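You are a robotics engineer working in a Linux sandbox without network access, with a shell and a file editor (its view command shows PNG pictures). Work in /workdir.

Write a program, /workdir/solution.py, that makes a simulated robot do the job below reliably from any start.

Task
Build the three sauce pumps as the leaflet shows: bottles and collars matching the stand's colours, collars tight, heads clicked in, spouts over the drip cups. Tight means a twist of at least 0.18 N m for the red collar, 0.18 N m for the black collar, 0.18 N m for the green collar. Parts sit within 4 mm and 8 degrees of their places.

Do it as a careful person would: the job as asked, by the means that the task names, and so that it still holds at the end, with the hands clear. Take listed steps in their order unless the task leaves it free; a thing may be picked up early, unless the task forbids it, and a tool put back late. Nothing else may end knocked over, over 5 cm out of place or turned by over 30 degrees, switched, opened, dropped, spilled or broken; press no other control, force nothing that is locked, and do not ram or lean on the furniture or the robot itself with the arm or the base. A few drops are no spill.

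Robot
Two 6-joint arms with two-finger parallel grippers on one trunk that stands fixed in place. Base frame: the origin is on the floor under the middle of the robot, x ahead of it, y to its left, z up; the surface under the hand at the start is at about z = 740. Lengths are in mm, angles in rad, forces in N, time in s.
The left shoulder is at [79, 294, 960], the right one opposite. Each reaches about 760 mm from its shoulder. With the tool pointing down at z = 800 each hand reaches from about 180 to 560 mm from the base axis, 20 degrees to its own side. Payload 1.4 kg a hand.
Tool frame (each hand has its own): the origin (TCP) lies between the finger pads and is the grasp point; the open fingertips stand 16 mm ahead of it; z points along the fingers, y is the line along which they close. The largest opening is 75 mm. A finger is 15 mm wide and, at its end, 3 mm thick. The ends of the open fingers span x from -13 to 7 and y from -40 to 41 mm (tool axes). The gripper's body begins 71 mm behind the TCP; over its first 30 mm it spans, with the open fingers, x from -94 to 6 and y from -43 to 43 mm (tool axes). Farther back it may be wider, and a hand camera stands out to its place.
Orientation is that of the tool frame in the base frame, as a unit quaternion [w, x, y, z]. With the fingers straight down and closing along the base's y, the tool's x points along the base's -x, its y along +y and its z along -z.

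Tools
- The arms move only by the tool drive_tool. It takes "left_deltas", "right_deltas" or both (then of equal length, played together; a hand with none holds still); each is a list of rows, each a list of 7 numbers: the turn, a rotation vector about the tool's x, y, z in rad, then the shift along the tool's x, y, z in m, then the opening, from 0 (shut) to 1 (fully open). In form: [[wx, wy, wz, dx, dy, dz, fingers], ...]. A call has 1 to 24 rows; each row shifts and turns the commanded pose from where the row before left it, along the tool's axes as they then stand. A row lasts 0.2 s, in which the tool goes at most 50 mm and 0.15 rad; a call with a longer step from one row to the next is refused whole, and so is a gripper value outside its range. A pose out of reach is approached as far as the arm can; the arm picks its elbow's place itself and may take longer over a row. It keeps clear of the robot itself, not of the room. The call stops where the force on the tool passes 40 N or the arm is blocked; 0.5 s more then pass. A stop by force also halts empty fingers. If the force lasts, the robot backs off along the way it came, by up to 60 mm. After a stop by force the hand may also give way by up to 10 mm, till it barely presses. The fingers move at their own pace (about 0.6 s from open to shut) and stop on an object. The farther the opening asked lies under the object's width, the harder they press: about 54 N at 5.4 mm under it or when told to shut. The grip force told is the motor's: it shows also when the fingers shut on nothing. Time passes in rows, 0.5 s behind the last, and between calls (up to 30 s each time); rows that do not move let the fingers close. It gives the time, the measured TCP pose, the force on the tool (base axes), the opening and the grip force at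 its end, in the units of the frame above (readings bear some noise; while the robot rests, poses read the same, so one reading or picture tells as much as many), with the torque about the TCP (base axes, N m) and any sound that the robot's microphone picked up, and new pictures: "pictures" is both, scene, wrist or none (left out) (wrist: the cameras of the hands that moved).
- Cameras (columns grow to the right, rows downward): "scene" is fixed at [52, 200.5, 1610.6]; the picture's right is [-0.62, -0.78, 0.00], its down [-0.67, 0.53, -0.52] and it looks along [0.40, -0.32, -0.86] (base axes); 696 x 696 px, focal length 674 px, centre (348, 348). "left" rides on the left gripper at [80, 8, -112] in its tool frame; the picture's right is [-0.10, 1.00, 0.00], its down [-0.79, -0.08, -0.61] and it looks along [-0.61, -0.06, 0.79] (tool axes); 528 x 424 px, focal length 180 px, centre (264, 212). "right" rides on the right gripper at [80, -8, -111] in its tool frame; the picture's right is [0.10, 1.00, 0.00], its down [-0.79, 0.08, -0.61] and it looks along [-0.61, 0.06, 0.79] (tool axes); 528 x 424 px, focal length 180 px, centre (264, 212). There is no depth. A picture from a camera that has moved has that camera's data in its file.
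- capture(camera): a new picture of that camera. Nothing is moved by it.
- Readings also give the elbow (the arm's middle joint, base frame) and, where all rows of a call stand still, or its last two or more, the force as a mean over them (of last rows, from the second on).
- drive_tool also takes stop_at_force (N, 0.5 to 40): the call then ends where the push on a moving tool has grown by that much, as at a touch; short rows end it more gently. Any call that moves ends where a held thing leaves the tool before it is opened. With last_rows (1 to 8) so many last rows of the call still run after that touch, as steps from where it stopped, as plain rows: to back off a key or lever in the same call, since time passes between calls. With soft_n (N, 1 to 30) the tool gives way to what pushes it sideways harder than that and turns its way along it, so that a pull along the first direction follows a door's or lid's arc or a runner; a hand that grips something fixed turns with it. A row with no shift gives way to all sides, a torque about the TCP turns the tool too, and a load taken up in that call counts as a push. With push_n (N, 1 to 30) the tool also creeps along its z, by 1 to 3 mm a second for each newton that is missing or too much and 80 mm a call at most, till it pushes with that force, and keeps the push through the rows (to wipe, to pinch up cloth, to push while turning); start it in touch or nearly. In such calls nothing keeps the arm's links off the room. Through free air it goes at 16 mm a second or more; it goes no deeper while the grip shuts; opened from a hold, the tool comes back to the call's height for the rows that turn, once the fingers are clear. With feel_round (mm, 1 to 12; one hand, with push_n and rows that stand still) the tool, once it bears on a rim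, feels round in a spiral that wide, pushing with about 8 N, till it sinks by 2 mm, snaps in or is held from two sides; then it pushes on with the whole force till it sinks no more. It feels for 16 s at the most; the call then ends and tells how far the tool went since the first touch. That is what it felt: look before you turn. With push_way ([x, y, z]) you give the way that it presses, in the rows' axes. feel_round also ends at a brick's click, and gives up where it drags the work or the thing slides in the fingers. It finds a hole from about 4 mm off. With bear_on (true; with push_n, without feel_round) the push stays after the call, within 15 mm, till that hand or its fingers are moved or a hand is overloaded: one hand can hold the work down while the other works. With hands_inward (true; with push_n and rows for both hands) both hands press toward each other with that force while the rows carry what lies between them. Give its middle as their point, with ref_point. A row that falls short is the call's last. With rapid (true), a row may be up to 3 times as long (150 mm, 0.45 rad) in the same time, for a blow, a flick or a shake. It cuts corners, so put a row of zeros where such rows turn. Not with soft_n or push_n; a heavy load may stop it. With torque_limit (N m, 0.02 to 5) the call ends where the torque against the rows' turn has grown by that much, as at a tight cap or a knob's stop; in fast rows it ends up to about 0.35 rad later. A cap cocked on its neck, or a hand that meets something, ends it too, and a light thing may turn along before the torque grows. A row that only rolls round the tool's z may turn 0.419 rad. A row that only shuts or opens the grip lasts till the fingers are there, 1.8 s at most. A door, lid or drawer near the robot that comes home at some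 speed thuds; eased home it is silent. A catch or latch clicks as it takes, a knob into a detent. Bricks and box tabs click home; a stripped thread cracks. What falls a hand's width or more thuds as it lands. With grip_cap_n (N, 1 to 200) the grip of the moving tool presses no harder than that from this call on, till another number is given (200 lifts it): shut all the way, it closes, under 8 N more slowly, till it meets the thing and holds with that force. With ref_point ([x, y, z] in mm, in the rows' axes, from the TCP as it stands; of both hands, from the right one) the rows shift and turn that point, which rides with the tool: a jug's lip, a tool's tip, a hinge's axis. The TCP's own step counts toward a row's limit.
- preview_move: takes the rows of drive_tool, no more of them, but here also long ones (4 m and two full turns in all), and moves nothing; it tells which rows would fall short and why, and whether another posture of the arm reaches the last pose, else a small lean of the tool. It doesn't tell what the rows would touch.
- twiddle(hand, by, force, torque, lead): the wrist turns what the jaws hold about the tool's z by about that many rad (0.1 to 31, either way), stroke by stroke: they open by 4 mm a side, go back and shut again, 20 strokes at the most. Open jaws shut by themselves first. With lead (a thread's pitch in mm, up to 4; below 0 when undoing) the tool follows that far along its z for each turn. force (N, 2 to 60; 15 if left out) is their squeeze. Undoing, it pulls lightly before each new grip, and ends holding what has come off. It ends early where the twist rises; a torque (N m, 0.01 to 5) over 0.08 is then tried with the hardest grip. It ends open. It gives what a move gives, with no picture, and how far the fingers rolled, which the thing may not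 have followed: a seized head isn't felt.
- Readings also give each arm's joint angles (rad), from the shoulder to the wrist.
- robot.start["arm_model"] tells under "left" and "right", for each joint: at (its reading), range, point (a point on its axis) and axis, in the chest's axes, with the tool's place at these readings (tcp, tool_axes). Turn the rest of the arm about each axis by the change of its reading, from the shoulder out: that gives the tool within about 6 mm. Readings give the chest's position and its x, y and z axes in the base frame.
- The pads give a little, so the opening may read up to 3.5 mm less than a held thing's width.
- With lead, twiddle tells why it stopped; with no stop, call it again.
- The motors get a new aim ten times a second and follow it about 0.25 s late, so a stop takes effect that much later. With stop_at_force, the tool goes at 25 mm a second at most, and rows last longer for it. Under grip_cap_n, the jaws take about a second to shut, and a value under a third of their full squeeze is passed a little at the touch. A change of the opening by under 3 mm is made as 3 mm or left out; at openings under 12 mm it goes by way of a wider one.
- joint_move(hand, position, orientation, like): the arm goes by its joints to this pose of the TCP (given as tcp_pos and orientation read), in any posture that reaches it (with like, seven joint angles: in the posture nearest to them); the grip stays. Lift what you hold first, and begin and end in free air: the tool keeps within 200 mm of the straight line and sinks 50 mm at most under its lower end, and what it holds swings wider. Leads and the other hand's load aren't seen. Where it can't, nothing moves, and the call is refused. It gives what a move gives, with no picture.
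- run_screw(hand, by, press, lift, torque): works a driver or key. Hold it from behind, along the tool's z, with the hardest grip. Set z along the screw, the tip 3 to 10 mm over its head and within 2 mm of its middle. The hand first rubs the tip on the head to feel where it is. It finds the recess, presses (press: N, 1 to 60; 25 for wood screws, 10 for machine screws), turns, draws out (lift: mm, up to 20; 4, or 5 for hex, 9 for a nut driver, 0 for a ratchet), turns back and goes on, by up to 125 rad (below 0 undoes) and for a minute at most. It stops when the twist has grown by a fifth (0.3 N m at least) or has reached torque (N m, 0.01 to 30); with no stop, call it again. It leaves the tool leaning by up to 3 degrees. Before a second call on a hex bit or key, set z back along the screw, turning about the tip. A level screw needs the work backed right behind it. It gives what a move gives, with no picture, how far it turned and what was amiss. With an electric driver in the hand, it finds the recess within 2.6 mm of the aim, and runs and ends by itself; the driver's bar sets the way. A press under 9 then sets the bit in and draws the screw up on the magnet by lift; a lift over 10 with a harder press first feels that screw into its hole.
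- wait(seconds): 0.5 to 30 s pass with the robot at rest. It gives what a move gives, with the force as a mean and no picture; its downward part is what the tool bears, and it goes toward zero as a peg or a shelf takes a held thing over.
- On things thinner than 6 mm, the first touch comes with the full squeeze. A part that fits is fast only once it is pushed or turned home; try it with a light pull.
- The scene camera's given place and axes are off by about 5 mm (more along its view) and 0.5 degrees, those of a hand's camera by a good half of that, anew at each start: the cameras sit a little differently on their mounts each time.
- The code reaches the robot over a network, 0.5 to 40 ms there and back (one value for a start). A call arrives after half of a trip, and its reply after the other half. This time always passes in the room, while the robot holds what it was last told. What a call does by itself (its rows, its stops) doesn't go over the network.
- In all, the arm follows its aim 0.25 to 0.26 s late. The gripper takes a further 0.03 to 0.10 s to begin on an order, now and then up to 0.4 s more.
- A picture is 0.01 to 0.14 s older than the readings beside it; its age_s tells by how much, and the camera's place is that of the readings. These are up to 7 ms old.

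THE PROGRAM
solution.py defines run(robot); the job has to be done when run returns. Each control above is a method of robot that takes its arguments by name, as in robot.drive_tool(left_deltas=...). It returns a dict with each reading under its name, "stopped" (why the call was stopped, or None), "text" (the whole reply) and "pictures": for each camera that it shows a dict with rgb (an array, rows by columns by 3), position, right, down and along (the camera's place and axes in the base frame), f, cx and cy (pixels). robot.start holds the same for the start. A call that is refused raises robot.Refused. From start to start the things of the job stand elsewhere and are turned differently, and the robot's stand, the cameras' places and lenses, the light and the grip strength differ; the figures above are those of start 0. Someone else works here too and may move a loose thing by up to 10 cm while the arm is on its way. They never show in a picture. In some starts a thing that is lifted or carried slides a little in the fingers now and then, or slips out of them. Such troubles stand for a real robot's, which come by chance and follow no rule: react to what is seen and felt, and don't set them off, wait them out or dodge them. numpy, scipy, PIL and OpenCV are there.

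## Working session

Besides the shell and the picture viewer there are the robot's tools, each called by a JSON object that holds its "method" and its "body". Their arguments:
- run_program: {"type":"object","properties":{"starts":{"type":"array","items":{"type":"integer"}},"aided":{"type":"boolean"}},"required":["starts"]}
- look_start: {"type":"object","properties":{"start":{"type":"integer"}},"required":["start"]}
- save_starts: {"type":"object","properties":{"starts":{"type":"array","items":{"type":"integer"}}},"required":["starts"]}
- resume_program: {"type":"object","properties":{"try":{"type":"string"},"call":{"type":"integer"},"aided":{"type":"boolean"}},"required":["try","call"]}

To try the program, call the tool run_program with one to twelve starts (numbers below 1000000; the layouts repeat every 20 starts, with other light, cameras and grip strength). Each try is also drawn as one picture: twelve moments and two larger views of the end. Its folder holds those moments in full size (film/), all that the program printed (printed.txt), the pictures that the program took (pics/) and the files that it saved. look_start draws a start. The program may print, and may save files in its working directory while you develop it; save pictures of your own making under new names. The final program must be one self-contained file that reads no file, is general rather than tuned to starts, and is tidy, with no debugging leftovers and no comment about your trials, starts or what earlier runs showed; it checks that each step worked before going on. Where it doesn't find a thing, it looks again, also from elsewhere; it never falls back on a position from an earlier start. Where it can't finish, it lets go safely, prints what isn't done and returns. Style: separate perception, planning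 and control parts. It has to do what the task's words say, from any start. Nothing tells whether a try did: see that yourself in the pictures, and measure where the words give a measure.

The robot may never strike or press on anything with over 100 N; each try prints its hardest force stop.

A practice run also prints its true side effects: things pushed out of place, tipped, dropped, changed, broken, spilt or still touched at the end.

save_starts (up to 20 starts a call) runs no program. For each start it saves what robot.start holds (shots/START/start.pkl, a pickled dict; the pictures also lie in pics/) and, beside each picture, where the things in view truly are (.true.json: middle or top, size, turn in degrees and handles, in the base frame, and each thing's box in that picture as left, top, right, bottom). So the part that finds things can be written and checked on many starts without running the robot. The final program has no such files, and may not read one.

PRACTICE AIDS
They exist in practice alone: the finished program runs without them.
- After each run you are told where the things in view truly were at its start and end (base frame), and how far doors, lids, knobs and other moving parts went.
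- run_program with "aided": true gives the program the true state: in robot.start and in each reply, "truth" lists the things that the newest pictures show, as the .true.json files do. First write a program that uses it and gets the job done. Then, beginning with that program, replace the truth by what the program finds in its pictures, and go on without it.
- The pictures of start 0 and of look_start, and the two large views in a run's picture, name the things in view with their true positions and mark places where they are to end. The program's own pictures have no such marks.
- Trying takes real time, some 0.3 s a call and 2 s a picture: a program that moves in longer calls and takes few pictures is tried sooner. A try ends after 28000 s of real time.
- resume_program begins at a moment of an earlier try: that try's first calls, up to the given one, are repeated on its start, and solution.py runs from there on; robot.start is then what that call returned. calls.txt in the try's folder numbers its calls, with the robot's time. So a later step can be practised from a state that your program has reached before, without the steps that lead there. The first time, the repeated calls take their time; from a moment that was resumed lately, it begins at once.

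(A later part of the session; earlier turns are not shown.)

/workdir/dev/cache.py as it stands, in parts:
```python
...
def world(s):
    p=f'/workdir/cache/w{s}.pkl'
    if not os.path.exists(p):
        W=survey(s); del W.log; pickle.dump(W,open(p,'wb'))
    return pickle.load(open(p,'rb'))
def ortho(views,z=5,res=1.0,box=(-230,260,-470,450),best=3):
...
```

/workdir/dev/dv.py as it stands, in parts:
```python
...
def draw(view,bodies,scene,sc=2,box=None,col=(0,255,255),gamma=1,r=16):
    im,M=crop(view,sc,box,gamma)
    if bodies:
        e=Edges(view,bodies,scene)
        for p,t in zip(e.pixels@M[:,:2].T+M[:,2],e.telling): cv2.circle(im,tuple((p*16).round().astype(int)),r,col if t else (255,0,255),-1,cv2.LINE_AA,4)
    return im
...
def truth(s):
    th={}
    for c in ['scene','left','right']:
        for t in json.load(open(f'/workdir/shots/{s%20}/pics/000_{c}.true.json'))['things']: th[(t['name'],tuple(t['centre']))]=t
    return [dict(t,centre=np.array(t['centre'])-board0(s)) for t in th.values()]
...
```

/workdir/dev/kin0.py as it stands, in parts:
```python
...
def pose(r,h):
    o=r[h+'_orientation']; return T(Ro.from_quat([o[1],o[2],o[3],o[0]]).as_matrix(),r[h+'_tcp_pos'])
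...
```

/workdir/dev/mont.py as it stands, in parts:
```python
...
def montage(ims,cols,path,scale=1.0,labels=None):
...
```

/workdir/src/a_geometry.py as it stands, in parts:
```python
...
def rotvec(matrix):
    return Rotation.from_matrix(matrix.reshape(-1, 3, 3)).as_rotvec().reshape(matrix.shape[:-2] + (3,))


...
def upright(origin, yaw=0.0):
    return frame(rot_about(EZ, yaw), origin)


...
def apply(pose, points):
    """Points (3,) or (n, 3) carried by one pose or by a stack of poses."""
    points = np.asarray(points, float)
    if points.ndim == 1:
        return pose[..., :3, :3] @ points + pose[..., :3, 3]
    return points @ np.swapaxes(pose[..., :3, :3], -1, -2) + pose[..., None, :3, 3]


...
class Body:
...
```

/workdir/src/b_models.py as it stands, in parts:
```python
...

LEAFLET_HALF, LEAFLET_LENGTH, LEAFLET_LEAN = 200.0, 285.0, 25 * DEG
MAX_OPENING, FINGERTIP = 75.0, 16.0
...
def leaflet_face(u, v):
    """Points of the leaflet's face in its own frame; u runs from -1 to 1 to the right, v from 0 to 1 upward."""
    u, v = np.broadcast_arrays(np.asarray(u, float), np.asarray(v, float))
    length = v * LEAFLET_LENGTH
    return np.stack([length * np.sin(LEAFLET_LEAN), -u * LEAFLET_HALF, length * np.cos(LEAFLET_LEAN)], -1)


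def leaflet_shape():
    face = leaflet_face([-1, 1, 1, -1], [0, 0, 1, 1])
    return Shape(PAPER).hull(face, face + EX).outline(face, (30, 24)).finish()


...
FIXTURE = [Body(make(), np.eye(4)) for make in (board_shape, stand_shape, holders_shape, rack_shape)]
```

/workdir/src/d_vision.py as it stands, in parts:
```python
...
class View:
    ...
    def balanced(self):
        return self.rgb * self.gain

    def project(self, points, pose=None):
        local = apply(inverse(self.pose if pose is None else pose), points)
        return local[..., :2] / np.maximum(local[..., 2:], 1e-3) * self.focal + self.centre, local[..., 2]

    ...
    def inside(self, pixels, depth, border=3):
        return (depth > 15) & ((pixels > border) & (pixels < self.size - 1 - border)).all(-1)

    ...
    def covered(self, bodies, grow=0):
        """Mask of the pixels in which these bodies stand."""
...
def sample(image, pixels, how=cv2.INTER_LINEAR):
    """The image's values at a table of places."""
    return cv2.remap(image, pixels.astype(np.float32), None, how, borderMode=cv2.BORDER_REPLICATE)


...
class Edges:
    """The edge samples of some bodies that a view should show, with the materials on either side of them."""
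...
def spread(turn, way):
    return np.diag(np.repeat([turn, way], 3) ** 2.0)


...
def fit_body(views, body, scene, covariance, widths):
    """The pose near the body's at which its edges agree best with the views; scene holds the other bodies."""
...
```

```bash
cd /workdir && cat src/e_world.py src/g_paths.py src/j_control.py solution.py dev/dv.py dev/replay.py dev/cache.py dev/t.py
```

```text
from d_vision import *

# ======================================================================================================================
# Perception: what is known of the room, and where the hands' cameras are in it
# ======================================================================================================================


class World:
    def __init__(self, base_pose):
        self.base_pose = base_pose
        self.arms = [ArmState(name, base_pose) for name in ("left", "right")]
        self.parts, self.obstacles, self.views = [], [], []
        self.scene_pose = None

    def bodies(self, without=()):
        """All that rests in the room."""
        held = [arm.held for arm in self.arms]
        return FIXTURE + self.obstacles + [p for p in self.parts if p not in held and p not in without]

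    def other(self, arm):
        return self.arms[1 - self.arms.index(arm)]


def fit_mount(arm, pictures, openings):
    """Finds where the hand's camera sits from the outlines of the fingers."""
    views = [View(picture, arm.mount) for picture in pictures]

    def measure(pose, about):
        pairs = []
        for view, opening in zip(views, openings):
            view.pose, bodies = pose, GRIPPER.bodies(np.eye(4), opening)[:3]
            edges = Edges(view, bodies[:2], bodies)
            pairs.append((edges, -edges.jacobian(about)))
        return pairs

    return fit_pose(arm.mount, np.zeros(3), spread(0.1 * DEG, 1.5), measure, (5, 3, 2, 1, 0.7))


def hand_view(world, arm, picture):
    """A hand camera's picture with its true pose, found from the board; the arm's calibration learns from it."""
    tool_in_camera = inverse(arm.mount)
    guess, pivot = arm.tool @ arm.mount, tool_in_camera[:3, 3]
    view = View(picture, guess, GRIPPER.bodies(tool_in_camera, arm.opening)[:3], world.other(arm).bodies())
    scene, doubt = world.bodies(), arm.model.doubt(arm.q)
    if arm.held:
        view.riders.append(Body(arm.held.shape, tool_in_camera @ arm.in_hand))
    blur = view.focal * (np.sqrt(doubt.diagonal()[:3].max()) + np.sqrt(doubt.diagonal()[3:].max()) / 300)
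    fit = fit_camera(view, FIXTURE, scene, doubt, (2.5, 1.2, 0.7), pivot) if blur < 2.5 else Fit(guess, None)
    if fit.support < 0.5:
        first, view.pose = fit, guess
        search_camera(view, 4 * doubt, pivot)
        fit = max(first, fit_camera(view, FIXTURE, scene, doubt, (6, 3, 1.5, 1, 0.7), pivot), key=lambda f: f.support)
    view.located = fit.support > 0.35 and fit.count > 40
    view.pose, view.fit = fit.pose if view.located else guess, fit
    if view.located:
        arm.saw_tool_at(view.pose @ tool_in_camera, fit.information / 4 + np.linalg.inv(spread(0.1, 100)))
    return view


def scene_view(world, picture):
    """The fixed camera's picture; its pose is refined whenever the board shows better than before."""
    first = world.scene_pose is None
    view = View(picture, world.base_pose @ picture_pose(picture) if first else world.scene_pose.pose)
    view.others = [body for arm in world.arms for body in arm.bodies()]
    fit = fit_camera(view, FIXTURE, world.bodies(), *((spread(0.03, 15), (8, 4, 2, 1, 0.7)) if first else
                                                      (spread(0.01, 5), (2, 1, 0.7))))
    if first or fit.count * fit.support > world.scene_pose.count * world.scene_pose.support:
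        world.scene_pose = fit
    view.pose, view.fit, view.located = world.scene_pose.pose, fit, world.scene_pose.support > 0.3
    return view
from e_world import *

# ======================================================================================================================
# Planning: clearances, paths and places to look from
# ======================================================================================================================


def clearances(points, bodies, reach):
    """The distance from each point to the table or the nearest body, cut off at reach."""
    flat = points.reshape(-1, 3)
    out = np.minimum(flat[:, 2] - TABLE_Z, reach)
    low, high = flat.min(0) - reach, flat.max(0) + reach
    for body in bodies:
        corners = apply(body.pose, body.shape.corners)
        a, b = corners.min(0), corners.max(0)
        if (a < high).all() and (b > low).all():
            near = np.flatnonzero(flat[:, 2] < b[2] + reach)
            near = near[((flat[near, :2] > a[:2] - reach) & (flat[near, :2] < b[:2] + reach)).all(-1)]
            if len(near):
                out[near] = np.minimum(out[near], body.distance(flat[near], reach))
    return out.reshape(points.shape[:-1])


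def tool_pose(position, azimuth, pitch, roll=0.0):
    """Fingers down, then tipped outward by pitch toward the azimuth and rolled about themselves."""
    return frame(rot_about(EZ, azimuth) @ rot_about(EY, np.pi - np.asarray(pitch)) @ rot_about(EZ, roll), position)


class Space:
    """The room as one arm, with what it holds, has to keep clear of it."""

    def __init__(self, world, arm, without=()):
        self.arm = arm
        self.bodies = world.bodies(without) + world.other(arm).bodies()
        self.points = GRIPPER.points(arm.opening)
        if arm.held:
            self.points = np.vstack([self.points, apply(arm.in_hand, arm.held.skin)])

    def link_clearance(self, q, reach):
        joints = self.arm.model.links(q)
        spots = [(1, 2, t, LINK_RADII[1]) for t in (0.3, 0.55, 0.8)] + [(2, 3, 0, 42), (2, 3, 1, 35), (3, 4, 1, 42)]
        centres = np.stack([joints[:, a] + t * (joints[:, b] - joints[:, a]) for a, b, t, _ in spots], 1)
        return (clearances(centres, self.bodies, reach + LINK_RADII[1]) - [spot[3] for spot in spots]).min(1)

    def clearance(self, q, reach):
        hand = clearances(apply(self.arm.model.tool(q), self.points), self.bodies, reach).min(1)
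        return np.minimum(hand, self.link_clearance(q, reach))


def joint_way(a, b):
    """About how far the hand's outer parts travel between two postures."""
    return norm((b - a) * (480, 420, 380, 230, 170, 110))


def plan_path(space, goal, margin=18.0):
    """Postures from the arm's present one to the goal, with free straight ways between them; None without any."""
    model, ends = space.arm.model, np.array([space.arm.q, goal])
    tools, end_room = model.tool(ends), space.clearance(ends, margin)
    moved = [shift(h * EZ) @ tools for h in (30, 70, 130)] + [tools @ shift(-d * EZ) for d in (40, 100)]
    lifted, room = model.solve(np.concatenate(moved))
    folded = np.concatenate([ends + (0, a, b, c, 0, 0) for a, b, c in (
        (-0.12, 0, 0), (-0.3, 0, 0.15), (-0.6, 0.3, 0.2), (-0.9, 0.6, 0.2), (-0.2, -0.3, 0.3))])
    nodes = np.vstack([ends, lifted[room > 0.02], np.clip(folded, JOINT_LOW + 0.08, JOINT_HIGH - 0.08)])

    def needed(q):
        away = joint_way(q[:, None], ends)
        return np.minimum(margin, (end_room - 1.5 + 0.12 * away).min(1)) - 1e-6

    def free(a, b):
        q = np.linspace(a, b, int(joint_way(a, b) / 14) + 2)
        return all((space.clearance(part, margin) >= needed(part)).all() for part in (q[1::4], q))

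    cost, checked = joint_way(nodes[:, None], nodes) + 40, {}
    while True:
        distance, previous = dijkstra(np.where(np.isfinite(cost), cost, 0), indices=0, return_predecessors=True)
        if not np.isfinite(distance[1]):
            return None
        route = [1]
        while route[0] != 0:
            route.insert(0, previous[route[0]])
        for a, b in zip(route, route[1:]):
            if (a, b) not in checked:
                checked[a, b] = free(nodes[a], nodes[b])
            if not checked[a, b]:
                cost[a, b] = cost[b, a] = np.inf
                break
        else:
            return nodes[route]


def sight_quality(view, points, poses, mask):
    """From 0 to 1: how well a camera at each of the poses would show each point; mask is where its own hand stands."""
    pixels, depth = view.project(points, poses)
    column, row = np.moveaxis(np.clip(pixels, 0, view.size - 1).astype(int), -1, 0)
    off_axis = norm(pixels - view.centre) / view.focal
    return view.inside(pixels, depth, 14) * ~mask[row, column] / (1 + (depth * (1 + 0.25 * off_axis) / 300) ** 3)


def plan_look(world, arm, sample_view, points, earlier, heights, random):
    """Postures, the best first, from which the hand's camera shows these points well and from new sides.

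    earlier lists the eye and the quality at each point of the views that there are already.
    """
    count, space = 1500, Space(world, arm)
    low, high = points.min(0)[:2] - (230, 170), points.max(0)[:2] + (40, 170)
    position = np.c_[random.uniform(low, high, (count, 2)), random.uniform(*heights, count)]
    azimuth = heading(position - arm.root) + random.uniform(-0.8, 0.8, count)
    tools = tool_pose(position, azimuth, random.uniform(-0.3, 0.9, count), random.uniform(-2.2, 2.2, count))
    q, room = arm.model.solve(tools)
    usable = (room > 0.1) & (norm((position - arm.root)[:, :2]) > 260)
    q, cameras = q[usable], tools[usable] @ arm.mount
    if not len(q):
        return
    quality = sight_quality(sample_view, points, cameras, sample_view.covered(sample_view.robot, 8))
    directions = unit(cameras[:, None, :3, 3] - points)
    worth = quality / (1 + sum(seen for _, seen in earlier) ** 2 / 4)
    for eye, seen in earlier:
        worth = worth * (1 - np.minimum(1, 1.5 * seen) * np.exp(12 * (np.sum(directions * unit(eye - points), -1) - 1)))
    effort = 1 + joint_way(q, arm.q) / 2500
    best = np.argsort(-worth.sum(1) / effort)[:60]
    best = best[space.clearance(q[best], 30) >= 25][:20]
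    gain = np.array([worth[k] @ in_sight(space.bodies, cameras[k, :3, 3], points) for k in best])
    for k in np.argsort(-gain / effort[best]):
        yield q[best[k]], gain[k]


def in_sight(bodies, eye, points, depth=25.0):
    """Whether nothing stands between the eye and each point, the last bit of the way aside."""
    return first_hits(bodies, eye, points - eye)[0] > 1 - depth / norm(points - eye)
from g_paths import *

# ======================================================================================================================
# Control
# ======================================================================================================================


class Setback(Exception):
    """A step did not come off; the job looks again and tries anew."""


def reading_pose(reply, name):
    w, x, y, z = reply[f"{name}_orientation"]
    return frame(Rotation.from_quat([x, y, z, w]).as_matrix(), reply[f"{name}_tcp_pos"])


class Controller:
    """Drives the arms to poses on the board and keeps the world's record of them up to date."""

    def __init__(self, robot, world):
        self.robot, self.world = robot, world
        self.fingers = {arm: min(1.0, robot.start[f"{arm.name}_opening"] / MAX_OPENING) for arm in world.arms}
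        self.reply = self._note(robot.start)
        for arm in world.arms:
            arm.mount = inverse(reading_pose(robot.start, arm.name)) @ picture_pose(robot.start["pictures"][arm.name])

    def _note(self, reply):
        for arm in self.world.arms:
            arm.q = arm.chain.sharpen(np.delete(reply[f"{arm.name}_joint angles"], 2), reply[f"{arm.name}_tcp_pos"])
            arm.opening = reply[f"{arm.name}_opening"]
            if arm.held:
                arm.held.pose = arm.tool @ arm.in_hand
        return reply

    def picture(self, camera):
        return self.robot.capture(camera=camera)["pictures"][camera]

    def force(self, arm):
        return np.array(self.reply.get(f"{arm.name}_mean force") or self.reply[f"{arm.name}_wrist_force"])

    def drive(self, arm, steps, **options):
        """Plays rows of turn and shift (rad and mm); gives the reason if they were stopped."""
        rows = [[*map(float, step[:3]), *map(float, step[3:] / 1000), self.fingers[arm]] for step in np.asarray(steps)]
        for first in range(0, len(rows), 24):
            self.reply = self._note(self.robot.drive_tool(**{f"{arm.name}_deltas": rows[first:first + 24]}, **options))
            if self.reply["stopped"]:
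                return self.reply["stopped"]
        return None

    def rest(self, arm, rows=2, **options):
        return self.drive(arm, np.zeros((rows, 6)), **options)

    def set_fingers(self, arm, width, **options):
        self.fingers[arm] = float(np.clip(width / MAX_OPENING, 0, 1))
        return self.rest(arm, 1, **options)

    @staticmethod
    def steps_along(arm, postures, pace, gentle=True):
        """Rows that lead through closely spaced postures at a pace in mm a row, starting and ending gently."""
        poses = arm.chain.forward(postures)
        small = pose_step(poses[:-1], poses[1:])
        length = np.r_[0, np.cumsum(np.maximum(norm(small[:, 3:]), min(pace, 40) / 0.12 * norm(small[:, :3])))] + 1e-9
        marks = [0.0]
        while marks[-1] < length[-1]:
            room = min(marks[-1], length[-1] - marks[-1])
            marks.append(marks[-1] + (min(pace, 8 + 0.7 * room) if gentle else pace))
        marks = np.array(marks) * length[-1] / marks[-1]
        poses = arm.chain.forward(np.stack([np.interp(marks, length, column) for column in postures.T], -1))
        local = inverse(poses[:-1]) @ poses[1:]
        return np.c_[rotvec(local[:, :3, :3]), local[:, :3, 3]]

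    def follow(self, arm, path, pace=40.0):
        """Goes through free air along straight ways between postures."""
        fine = np.vstack([np.linspace(a, b, 40) for a, b in zip([arm.q, *path[1:]], path[1:])])
        stopped = self.drive(arm, self.steps_along(arm, fine, pace))
        if stopped:
            raise Setback(stopped)
        if joint_way(arm.q, path[-1]) > 14:
            self.drive(arm, self.steps_along(arm, np.linspace(arm.q, path[-1], 10), pace))

    def glide(self, arm, goal, pace=15.0, **options):
        """Moves the tool straight to a pose; gives the reason if it was stopped."""
        start, end = arm.chain.forward(np.array([arm.q, arm.readings_for(goal)]))
        postures = arm.chain.inverse(blend(start, end, np.linspace(0, 1, 12)))[0]
        return self.drive(arm, self.steps_along(arm, postures, pace, pace > 8), **options)

    def settle(self, arm, goal, tolerance=1.0, tries=4):
        """Glides to a pose in free air, and on till the readings agree with it."""
        for _ in range(tries):
            way, turn = gap_between(arm.tool, goal)
            if way < tolerance and turn < tolerance * 0.6 * DEG:
                return
            stopped = self.glide(arm, goal)
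            if stopped:
                raise Setback(stopped)
import sys; sys.path[:0]=['/workdir/src','/workdir/dev']
from j_control import *
import pickle,time
np.set_printoptions(precision=2,suppress=True,linewidth=200)
def run(robot):
    out=open('out.txt','w'); log=[]
    def P(*a): print(*a,file=out,flush=True)
    pic=robot.start['pictures']['scene']; W=World(find_board(View(pic,picture_pose(pic)))); C=Controller(robot,W)
    def keep(cam,pic,tag=''):
        p=dict(pic); p['rgb']=cv2.imencode('.png',pic['rgb'])[1]
        log.append(dict(cam=cam,pic=p,tag=tag,read={k:v for k,v in C.reply.items() if k not in('pictures','truth','text','arm_model')})); return pic
    v=scene_view(W,keep('scene',pic)); P('scene',v.fit.count,v.fit.support)
    W.obstacles=[Body(Shape(UNKNOWN).box((190,-600,-10),(400,400,300)).finish(),np.eye(4))]
    x,y=np.meshgrid(np.arange(-190,211,40.),np.arange(-440,421,40.)); pts=np.stack([x,y,0*x+10],-1).reshape(-1,3); earlier=[]; sv={}
    rng=np.random.default_rng(0)
    def look(arm,pic):
        t=time.time(); ob=W.obstacles; W.obstacles=[]; before=arm.tool; v=hand_view(W,arm,pic); sv[arm]=v; W.obstacles=ob
        P(arm.name,v.located,v.fit.count,round(v.fit.support,2),'pred err',np.array(gap_between(before,arm.tool))*(1,57.3),'resid',arm.seen_miss*np.repeat([57.3,1],3),round(time.time()-t,2))
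        earlier.append((v.eye,sight_quality(v,pts,v.pose,v.covered(v.robot,8))*in_sight(FIXTURE,v.eye,pts)))
    for arm in W.arms:
        pics=[keep(arm.name,robot.start['pictures'][arm.name],'mount')]; ops=[arm.opening]
        C.set_fingers(arm,25); C.rest(arm); pics.append(keep(arm.name,C.picture(arm.name),'mount')); ops.append(arm.opening)
        f=fit_mount(arm,pics,ops); P('mount',pose_step(arm.mount,f.pose),f.count,f.support); arm.mount=f.pose
        look(arm,pics[-1])
    for arm,n in zip(W.arms,(6,9)):
        home=arm.q.copy(); home=np.array([-0.75,-0.1,1.75,1.2,1.57,-0.4])
        other=W.other(arm)
        if arm.name=='left':
            C.follow(other,plan_path(Space(W,other),home))
        for k in range(n):
            t=time.time()
            for q,gain in plan_look(W,arm,sv[arm],pts[pts[:,1]*arm.side>-200 if arm.side<0 else pts[:,1]>80],[(e,s[pts[:,1]*arm.side>-200 if arm.side<0 else pts[:,1]>80]) for e,s in earlier],(190,260) if k<2 or arm.side>0 else (150,230),rng):
                path=plan_path(Space(W,arm),q)
                if path is not None: break
            P('  plan',round(gain,1),len(path),round(time.time()-t,2),arm.model.tool(q)[:3,3])
            C.follow(arm,path); look(arm,keep(arm.name,C.picture(arm.name)))
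        C.follow(arm,plan_path(Space(W,arm),home))
    v=scene_view(W,keep('scene',C.picture('scene'))); P('scene',v.fit.count,v.fit.support)
    for arm in W.arms: P(arm.model.numbers/arm.model.SPREAD)
    pickle.dump(log,open('log.pkl','wb'))
"dev helpers"
import sys; sys.path[:0]=['/workdir/src','/workdir/dev']
import pickle,time,json,glob,os
from d_vision import *
from mont import montage
np.set_printoptions(precision=2,suppress=True,linewidth=200)
OFFS=pickle.load(open('/workdir/dev/g3.pkl','rb'))[1]
def board0(s): return np.array([490+OFFS[s%20][0],-190+OFFS[s%20][1],750.])
def start(s): return pickle.load(open(f'/workdir/shots/{s}/start.pkl','rb'))
def crop(view,sc,box,gamma=1):
    x0,y0,x1,y1=box if box is not None else (0,0,*view.size)
    M=np.array([[sc,0,(0.5-x0)*sc-0.5],[0,sc,(0.5-y0)*sc-0.5]],float)
    im=view.rgb if gamma==1 else (255*(view.rgb/255.)**gamma).astype(np.uint8)
    return cv2.warpAffine(im,M,(int((x1-x0)*sc),int((y1-y0)*sc)),flags=cv2.INTER_CUBIC),M
def draw(view,bodies,scene,sc=2,box=None,col=(0,255,255),gamma=1,r=16):
    im,M=crop(view,sc,box,gamma)
    if bodies:
        e=Edges(view,bodies,scene)
        for p,t in zip(e.pixels@M[:,:2].T+M[:,2],e.telling): cv2.circle(im,tuple((p*16).round().astype(int)),r,col if t else (255,0,255),-1,cv2.LINE_AA,4)
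    return im
def around(view,p,half):
    uv,z=view.project(np.asarray(p,float)); return (uv[0]-half,uv[1]-half,uv[0]+half,uv[1]+half)
def truth(s):
    th={}
    for c in ['scene','left','right']:
        for t in json.load(open(f'/workdir/shots/{s%20}/pics/000_{c}.true.json'))['things']: th[(t['name'],tuple(t['centre']))]=t
    return [dict(t,centre=np.array(t['centre'])-board0(s)) for t in th.values()]
def read_pose(r,h):
    o=r[h+'_orientation']; return frame(Rotation.from_quat([o[1],o[2],o[3],o[0]]).as_matrix(),r[h+'_tcp_pos'])
def read_joints(r,h): return np.delete(r[h+'_joint angles'],2)
SIDE={'left':1,'right':-1}
"rebuilds a World from a survey log"
from dv import *
from j_control import *
def unpack(l):
    p=dict(l['pic']); p['rgb']=cv2.imdecode(p['rgb'],1); return p
def set_read(W,r):
    for a in W.arms:
        a.q=a.chain.sharpen(read_joints(r,a.name),r[a.name+'_tcp_pos']); a.opening=r[a.name+'_opening']
def survey(s,upto=99):
    L=pickle.load(open(glob.glob(f'/workdir/runs/00[78]_start{100+s}/log.pkl')[0],'rb'))
    p=unpack(L[0]); W=World(find_board(View(p,picture_pose(p)))); set_read(W,L[0]['read']); W.log=L
    v=scene_view(W,p); v.cam='scene'; W.views.append(v); pend=[]
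    for l in L[1:upto]:
        p=unpack(l); set_read(W,l['read'])
        if l['cam']=='scene': v=scene_view(W,p)
        else:
            a=W.arms[l['cam']=='right']
            if l['tag']=='mount':
                pend.append((p,a.opening))
                if len(pend)<2: continue
                a.mount=inverse(read_pose(l['read'],a.name))@picture_pose(p); a.mount=fit_mount(a,*zip(*pend)).pose; pend=[]
            v=hand_view(W,a,p)
        v.cam=l['cam']; W.views.append(v)
    return W
from replay import *
os.makedirs('/workdir/cache',exist_ok=True)
def world(s):
    p=f'/workdir/cache/w{s}.pkl'
    if not os.path.exists(p):
        W=survey(s); del W.log; pickle.dump(W,open(p,'wb'))
    return pickle.load(open(p,'rb'))
def ortho(views,z=5,res=1.0,box=(-230,260,-470,450),best=3):
    x,y=np.meshgrid(np.arange(box[1],box[0],-res),np.arange(box[3],box[2],-res),indexing='ij'); P=np.stack([x,y,0*x+z],-1)
    ims,ws=[],[]
    for v in views:
        uv,d=v.project(P); m=sample(v.covered(v.robot,4).astype(np.uint8),uv,cv2.INTER_NEAREST)
        w=v.inside(uv,d)*(m==0)*v.focal/np.maximum(d,1)*unit(v.eye-P)[...,2]**3
        ims.append(sample(v.balanced(),uv,cv2.INTER_CUBIC)); ws.append(w)
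    ws=np.array(ws)**4+1e-12; return np.clip((np.array(ims)*ws[...,None]).sum(0)/ws.sum(0)[...,None],0,255).astype(np.uint8)
from cache import *
import b_models as M
from scipy.optimize import minimize
W=world(0)
u,v_=np.meshgrid(np.linspace(-.8,.8,60),np.linspace(.05,.9,40))
def face(x,u,v):
    M.LEAFLET_LEAN=x[3]; return apply(upright((x[0],x[1],-10),x[2]),M.leaflet_face(u,v).reshape(-1,3)).reshape(u.shape+(3,))
G=[cv2.GaussianBlur(v.balanced().mean(-1),(0,0),1.5) for v in W.views]; Ms=[v.covered(v.robot,5).astype(np.uint8) for v in W.views]
def cost(x):
    P=face(x,u,v_); I=[];K=[]
    for v,g,m in zip(W.views,G,Ms):
        uv,d=v.project(P); k=v.inside(uv,d)&(sample(m,uv,0)==0)
        if k.sum()<200: continue
        i=sample(g,uv); i=(i-i[k].mean())/i[k].std(); I.append(i*k); K.append(k)
    I=np.array(I);K=np.array(K); n=K.sum(0); return -(I.sum(0)**2-(I**2).sum(0)).sum()/(n*(n-1)).sum()
best=min((minimize(lambda y:cost(y*(10,10,.03,.03)),np.array([x0,85,.14,l])/(10,10,.03,.03),method='Nelder-Mead',options=dict(initial_simplex=np.array([x0,85,.14,l])/(10,10,.03,.03)+np.vstack([np.zeros(4),np.eye(4)]),maxfev=120)) for x0,l in((223,.49),(223,.35))),key=lambda r:r.fun)
x=best.x*(10,10,.03,.03); print(x,x[2:]*57.3,best.fun)
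u,v_=np.meshgrid(np.arange(-260,260,.6)/200,np.arange(330,-30,-.6)/285); P=face(x,u,v_)
ims=[]
for v in [W.views[k] for k in(0,-1)]+sorted(W.views[1:-1],key=lambda v:-(v.inside(*v.project(P))&(sample(v.covered(v.robot).astype(np.uint8),v.project(P)[0],0)==0)).sum())[:2]:
    im=sample(v.rgb,v.project(P)[0],cv2.INTER_CUBIC)
    for a in range(-250,260,50):
        for b in range(0,330,50): cv2.circle(im,(int((a+260)/.6),int((330-b)/.6)),2,(255,0,255),-1)
    ims.append(im)
montage(ims,2,'pics/m.png')
```

```bash
cd /workdir && sed -i 's/LEAFLET_HALF, LEAFLET_LENGTH, LEAFLET_LEAN = 200.0, 285.0, 25 \* DEG/LEAFLET_HALF, LEAFLET_LENGTH, LEAFLET_LEAN = 210.0, 303.0, 29 * DEG/' src/b_models.py && cat > dev/t.py <<'E'
from cache import *
t=time.time()
ims=[]
for s in range(20):
    W=world(s)
    if s in(0,3,7,9): ims.append(ortho(W.views[1:-1],res=1.0))
print(time.time()-t)
montage(ims,2,'pics/m.png')
for t in truth(0): print({k:(v if k!='box' else '') for k,v in t.items()})
E
python dev/t.py; du -sh cache
```

```text
33.26769137382507
{'name': 'red bottle', 'centre': array([ 14., 304.,  52.]), 'size': [55.0, 55.0, 104.0], 'yaw': 72.0, 'tilt': 0, 'foot_top_z': [750.0, 854.0], 'box': ''}
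{'name': 'pump tube', 'centre': array([  92., -178.,   15.]), 'size': [32.0, 32.0, 120.0], 'yaw': 13.0, 'tilt': 87, 'foot_top_z': [746.0, 784.0], 'box': ''}
{'name': 'spring', 'centre': array([ 183., -254.,    8.]), 'size': [14.0, 13.0, 36.0], 'yaw': 175.0, 'tilt': 0, 'foot_top_z': [740.0, 776.0], 'box': ''}
{'name': 'drip cup', 'centre': array([-170.,   -7.,    6.]), 'size': [44.0, 44.0, 20.0], 'yaw': 167.0, 'tilt': 23, 'foot_top_z': [737.0, 776.0], 'box': ''}
{'name': 'black bottle', 'centre': array([118., 226.,  52.]), 'size': [55.0, 55.0, 104.0], 'yaw': 72.0, 'tilt': 0, 'foot_top_z': [750.0, 854.0], 'box': ''}
{'name': 'pump tube', 'centre': array([ -80., -166.,   12.]), 'size': [32.0, 32.0, 120.0], 'yaw': -51.0, 'tilt': 82, 'foot_top_z': [738.0, 786.0], 'box': ''}
{'name': 'spring', 'centre': array([ 182., -134.,   -3.]), 'size': [14.0, 13.0, 36.0], 'yaw': -90.0, 'tilt': 90, 'foot_top_z': [737.0, 756.0], 'box': ''}
{'name': 'drip cup', 'centre': array([-21., 200.,  10.]), 'size': [44.0, 44.0, 20.0], 'yaw': 178.0, 'tilt': 0, 'foot_top_z': [750.0, 770.0], 'box': ''}
{'name': 'green bottle', 'centre': array([120., 305.,  52.]), 'size': [55.0, 55.0, 104.0], 'yaw': -90.0, 'tilt': 0, 'foot_top_z': [750.0, 854.0], 'box': ''}
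{'name': 'pump tube', 'centre': array([ 125., -310.,   66.]), 'size': [32.0, 32.0, 120.0], 'yaw': -90.0, 'tilt': 0, 'foot_top_z': [756.0, 876.0], 'box': ''}
{'name': 'spring', 'centre': array([ -19., -352.,   18.]), 'size': [14.0, 13.0, 36.0], 'yaw': -133.0, 'tilt': 0, 'foot_top_z': [750.0, 786.0]}
{'name': 'drip cup', 'centre': array([-125.,  216.,   10.]), 'size': [44.0, 44.0, 20.0], 'yaw': -90.0, 'tilt': 0, 'foot_top_z': [750.0, 770.0], 'box': ''}
{'name': 'red collar', 'centre': array([-131.,  321.,    8.]), 'size': [42.0, 42.0, 16.0], 'yaw': -92.0, 'tilt': 0, 'foot_top_z': [750.0, 766.0], 'box': ''}
{'name': 'pump head', 'centre': array([-113., -238.,   10.]), 'size': [28.0, 86.0, 45.0], 'yaw': -178.0, 'tilt': 90, 'foot_top_z': [740.0, 780.0], 'box': ''}
{'name': 'black collar', 'centre': array([-189.,  173.,   -2.]), 'size': [42.0, 42.0, 16.0], 'yaw': 26.0, 'tilt': 0, 'foot_top_z': [740.0, 756.0], 'box': ''}
{'name': 'pump head', 'centre': array([-107.,  -81.,   10.]), 'size': [28.0, 86.0, 45.0], 'yaw': 85.0, 'tilt': 90, 'foot_top_z': [740.0, 780.0], 'box': ''}
277M	cache
```

View /workdir/pics/m.png

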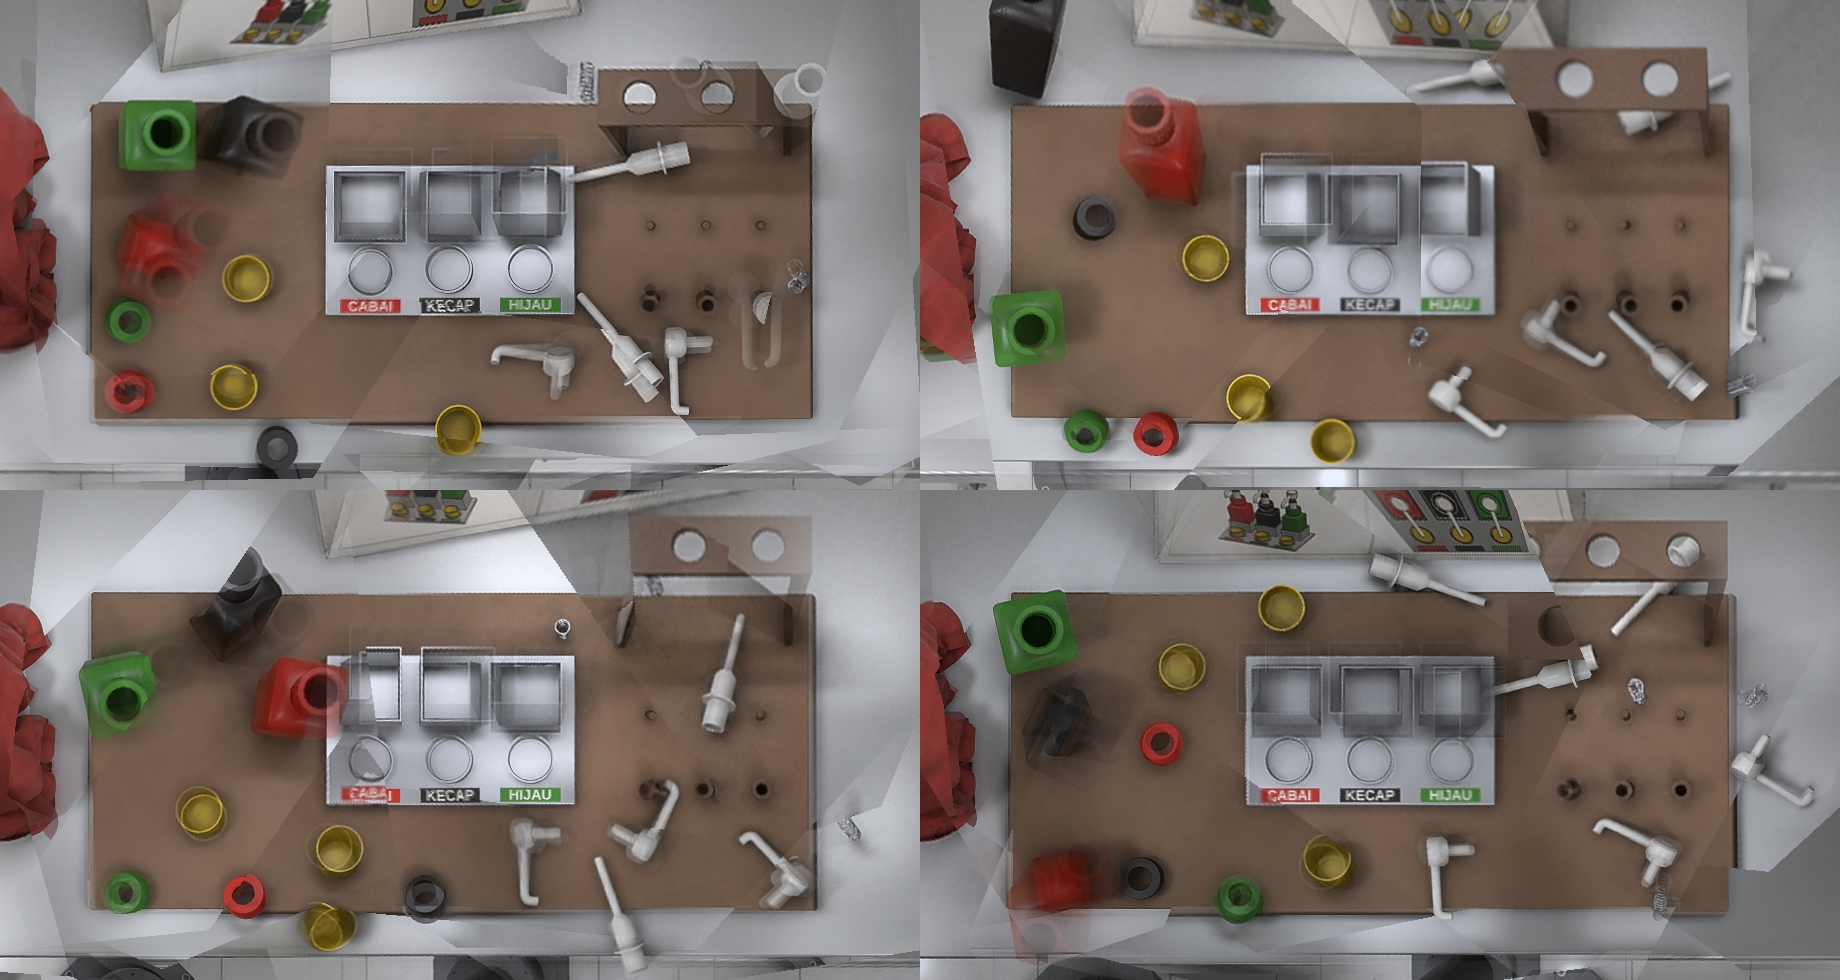

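```bash
cd /workdir && cat > src/f_detect.py <<'E'
from e_world import *

# ======================================================================================================================
# Perception: finding the loose things
# ======================================================================================================================


def ramp(value, low, high):
    return np.clip((value - low) / (high - low), 0, 1)


def blurred(image, sigma):
    return cv2.GaussianBlur(np.asarray(image, np.float32), (0, 0), sigma)


def find_leaflet(views):
    """The leaflet as a body, from the step in brightness along its outline; None if it does not show."""
    t = np.linspace(-0.92, 0.92, 12)
    u, v = np.r_[t, t, -1 + 0 * t, 1 + 0 * t], np.r_[0 * t, 1 + 0 * t, 0.5 + t / 2, 0.5 + t / 2]
    outward = np.repeat([[0, -1], [0, 1], [-1, 0], [1, 0]], len(t), 0) / (LEAFLET_HALF, LEAFLET_LENGTH)
    pairs = np.vstack([leaflet_face(*(np.c_[u, v] + way * outward).T) for way in (-8, 8)])
    paper = []
    for view in views:
        level = cv2.morphologyEx(np.log(view.balanced().min(-1) + 10), cv2.MORPH_CLOSE, np.ones((5, 5)))
        paper.append(np.where(view.covered(view.robot + FIXTURE, 3), np.nan, blurred(level, 1)).astype(np.float32))

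    def score(places):
        points, total = apply(upright(np.c_[places[:, :2], np.full(len(places), TABLE_Z)], places[:, 2]), pairs), 0
        for view, level in zip(views, paper):
            pixels, depth = view.project(points)
            inner, outer = np.split(np.where(view.inside(pixels, depth), sample(level, pixels), np.nan), 2, 1)
            total = total + np.nansum(np.clip(inner - outer, -0.05, 0.15), 1)
        return total

    grid = np.stack(np.meshgrid(np.arange(140.0, 320, 8), np.arange(-330.0, 331, 8), np.arange(-0.5, 0.51, 0.04)), -1)
    grid = grid.reshape(-1, 3)
    best = grid[np.concatenate([score(part) for part in np.array_split(grid, 8)]).argmax()]
    leaflet = Body(leaflet_shape(), upright((best[0], best[1], TABLE_Z), best[2]))
    fit = fit_body(views, leaflet, FIXTURE, np.diag(np.r_[0.003, 0.02, 0.03, 8, 8, 1.5] ** 2), (5, 3, 1.5, 1))
    return Body(leaflet.shape, fit.pose), fit
E
sed -i 's/^from e_world import \*/from f_detect import */' src/g_paths.py
cat > dev/t.py <<'E'
from cache import *
ims=[]
for s in range(20):
    W=world(s); t=time.time()
    b,f=find_leaflet(W.views[:1]); t=time.time()-t
    f2=fit_body(W.views,b,FIXTURE,spread(.02,5),(3,1.5,1,.7))
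    print(s,round(t,2),f.count,round(f.support,2),b.pose[:3,3],rotvec(b.pose[:3,:3])*57.3,f2.count,round(f2.support,2),f2.pose[:3,3],rotvec(f2.pose[:3,:3])*57.3)
    ims.append(draw(W.views[0],[b],FIXTURE+[b],sc=.55,r=20))
montage(ims,5,'pics/m.png')
E
python dev/t.py
```

```text
0 0.44 81 0.85 [228.91  74.67 -10.52] [-0.01  0.58  8.74] 1259 0.64 [221.24  79.56  -5.62] [-0.22  1.07  8.73]
1 0.37 88 0.92 [215.11  62.97 -10.29] [-0.11  0.32 -4.92] 1166 0.74 [210.99  66.09  -5.62] [ 0.05  0.87 -4.77]
2 0.36 94 0.77 [228.28 -50.4   -9.69] [-0.04 -2.18 -1.97] 1065 0.69 [218.75 -49.74  -6.19] [ 0.02  0.54 -1.99]
3 0.35 92 0.88 [215.66  21.35  -9.23] [-0.22  0.45 -3.54] 1222 0.66 [212.5   23.71  -5.52] [ 0.12  0.87 -3.26]
4 0.37 108 0.78 [247.08  32.88 -10.84] [ 0.   -2.47 -0.72] 1178 0.7 [235.92  33.35  -5.93] [ 0.08  0.62 -0.64]
5 0.36 108 0.82 [217.6   64.26 -10.29] [-0.01 -1.97  0.83] 1138 0.65 [207.37  64.21  -6.26] [-0.02  0.85  0.9 ]
6 0.35 108 0.83 [215.09 -42.19  -8.87] [0.2  0.53 1.06] 1234 0.7 [212.37 -43.97  -6.07] [0.02 0.92 0.97]
7 0.37 106 0.92 [242.3  -94.28 -11.31] [-0.43  0.69  9.44] 1142 0.73 [234.22 -88.86  -4.76] [-0.1   1.06  9.94]
8 0.38 99 0.87 [196.93  -1.86  -9.2 ] [-0.26  0.19 -0.18] 1169 0.63 [192.    -0.4   -6.48] [0.01 1.12 0.04]
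9 0.36 108 0.75 [205.95  -0.72 -11.43] [-0.1  -2.46 -0.06] 1058 0.69 [193.46   0.04  -5.4 ] [0.06 0.65 0.01]
10 0.37 94 0.92 [219.44 -13.61  -8.91] [ 0.21  0.4  -4.55] 1048 0.74 [215.83 -15.47  -5.39] [-0.01  0.86 -4.86]
11 0.37 108 0.77 [204.29  -0.47  -9.37] [-0.07 -2.13 -0.11] 1170 0.7 [193.66   0.17  -5.35] [ 0.04  0.7  -0.02]
12 0.37 99 0.78 [242.15  -1.34 -13.37] [-0.04 -2.08  7.95] 1392 0.67 [230.55  -5.11  -6.25] [-0.06  0.64  8.26]
13 0.37 107 0.93 [236.52  24.86  -9.32] [-0.27  0.14  5.83] 1245 0.71 [233.38  25.84  -6.1 ] [-0.1   0.85  6.  ]
14 0.38 73 0.9 [224.49 -85.74 -11.  ] [ 0.28  0.28 -2.5 ] 1097 0.69 [217.57 -90.3   -4.85] [ 0.27  1.17 -3.05]
15 0.38 96 0.93 [219.88  15.02  -8.75] [ 0.2   0.57 -0.69] 1252 0.74 [217.27  13.49  -5.36] [ 0.11  0.82 -0.79]
16 0.37 104 0.83 [ 189.09 -119.37   -9.74] [-0.14 -1.5  -0.06] 1204 0.67 [ 180.56 -118.91   -6.23] [0.07 0.75 0.18]
17 0.36 108 0.78 [198.45   3.97 -10.11] [0.19 0.24 0.34] 1166 0.58 [192.83  -0.18  -5.23] [-0.12  0.98  0.05]
18 0.36 108 0.48 [205.7    0.45  -3.56] [0.27 3.8  2.69] 1216 0.38 [196.77  -0.38   4.28] [-0.13  4.29  1.23]
19 0.36 89 0.95 [240.13 -54.48  -8.61] [0.21 0.76 8.85] 1123 0.68 [237.13 -60.67  -4.89] [-0.1   1.1   8.47]
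```

```bash
cd /workdir && sed -i 's/LEAFLET_HALF, LEAFLET_LENGTH, LEAFLET_LEAN = 210.0, 303.0, 29 \* DEG/LEAFLET_HALF, LEAFLET_LENGTH, LEAFLET_LEAN = 210.0, 300.0, 30 * DEG/' src/b_models.py && sed -i 's/-u \* LEAFLET_HALF, length \* np.cos(LEAFLET_LEAN)\], -1)/-u * LEAFLET_HALF, length * np.cos(LEAFLET_LEAN) + 5], -1)/' src/b_models.py
cat > dev/t.py <<'E'
from cache import *
ims=[]
for s in (18,17,2,0):
    W=world(s); t=time.time()
    b,f=find_leaflet(W.views[:1]); t=time.time()-t
    f2=fit_body(W.views,b,FIXTURE,spread(.02,5),(3,1.5,1,.7))
    print(s,round(t,2),f.count,round(f.support,2),b.pose[:3,3],rotvec(b.pose[:3,:3])*57.3,f2.count,round(f2.support,2),f2.pose[:3,3],rotvec(f2.pose[:3,:3])*57.3)
    b.pose=f2.pose
    if s in(18,17):
      for v in [W.views[-1]]+sorted(W.views[1:-1],key=lambda v:-len(Edges(v,[b],FIXTURE+[b])))[:2]:
        ims.append(draw(v,[b],FIXTURE+[b],sc=600/v.size[0],r=20))
montage(ims,3,'pics/m.png')
E
python dev/t.py
```

```text
18 0.4 108 0.5 [209.58   2.42  -1.91] [0.35 3.03 1.28] 1225 0.41 [196.68   0.06  -0.21] [-0.12  2.74  0.69]
17 0.36 108 0.78 [199.74   3.47 -11.44] [ 0.24 -0.93  0.18] 1169 0.61 [193.21  -0.13  -8.11] [-0.09  0.16  0.02]
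2 0.36 94 0.81 [226.63 -50.53 -10.6 ] [-0.07 -2.39 -1.94] 1063 0.76 [217.86 -49.45  -8.76] [ 0.09  0.11 -2.02]
0 0.36 80 0.88 [221.72  79.05  -9.3 ] [ 0.03 -0.09  8.72] 1265 0.76 [221.31  80.08  -9.27] [ 0.06 -0.19  8.71]
```

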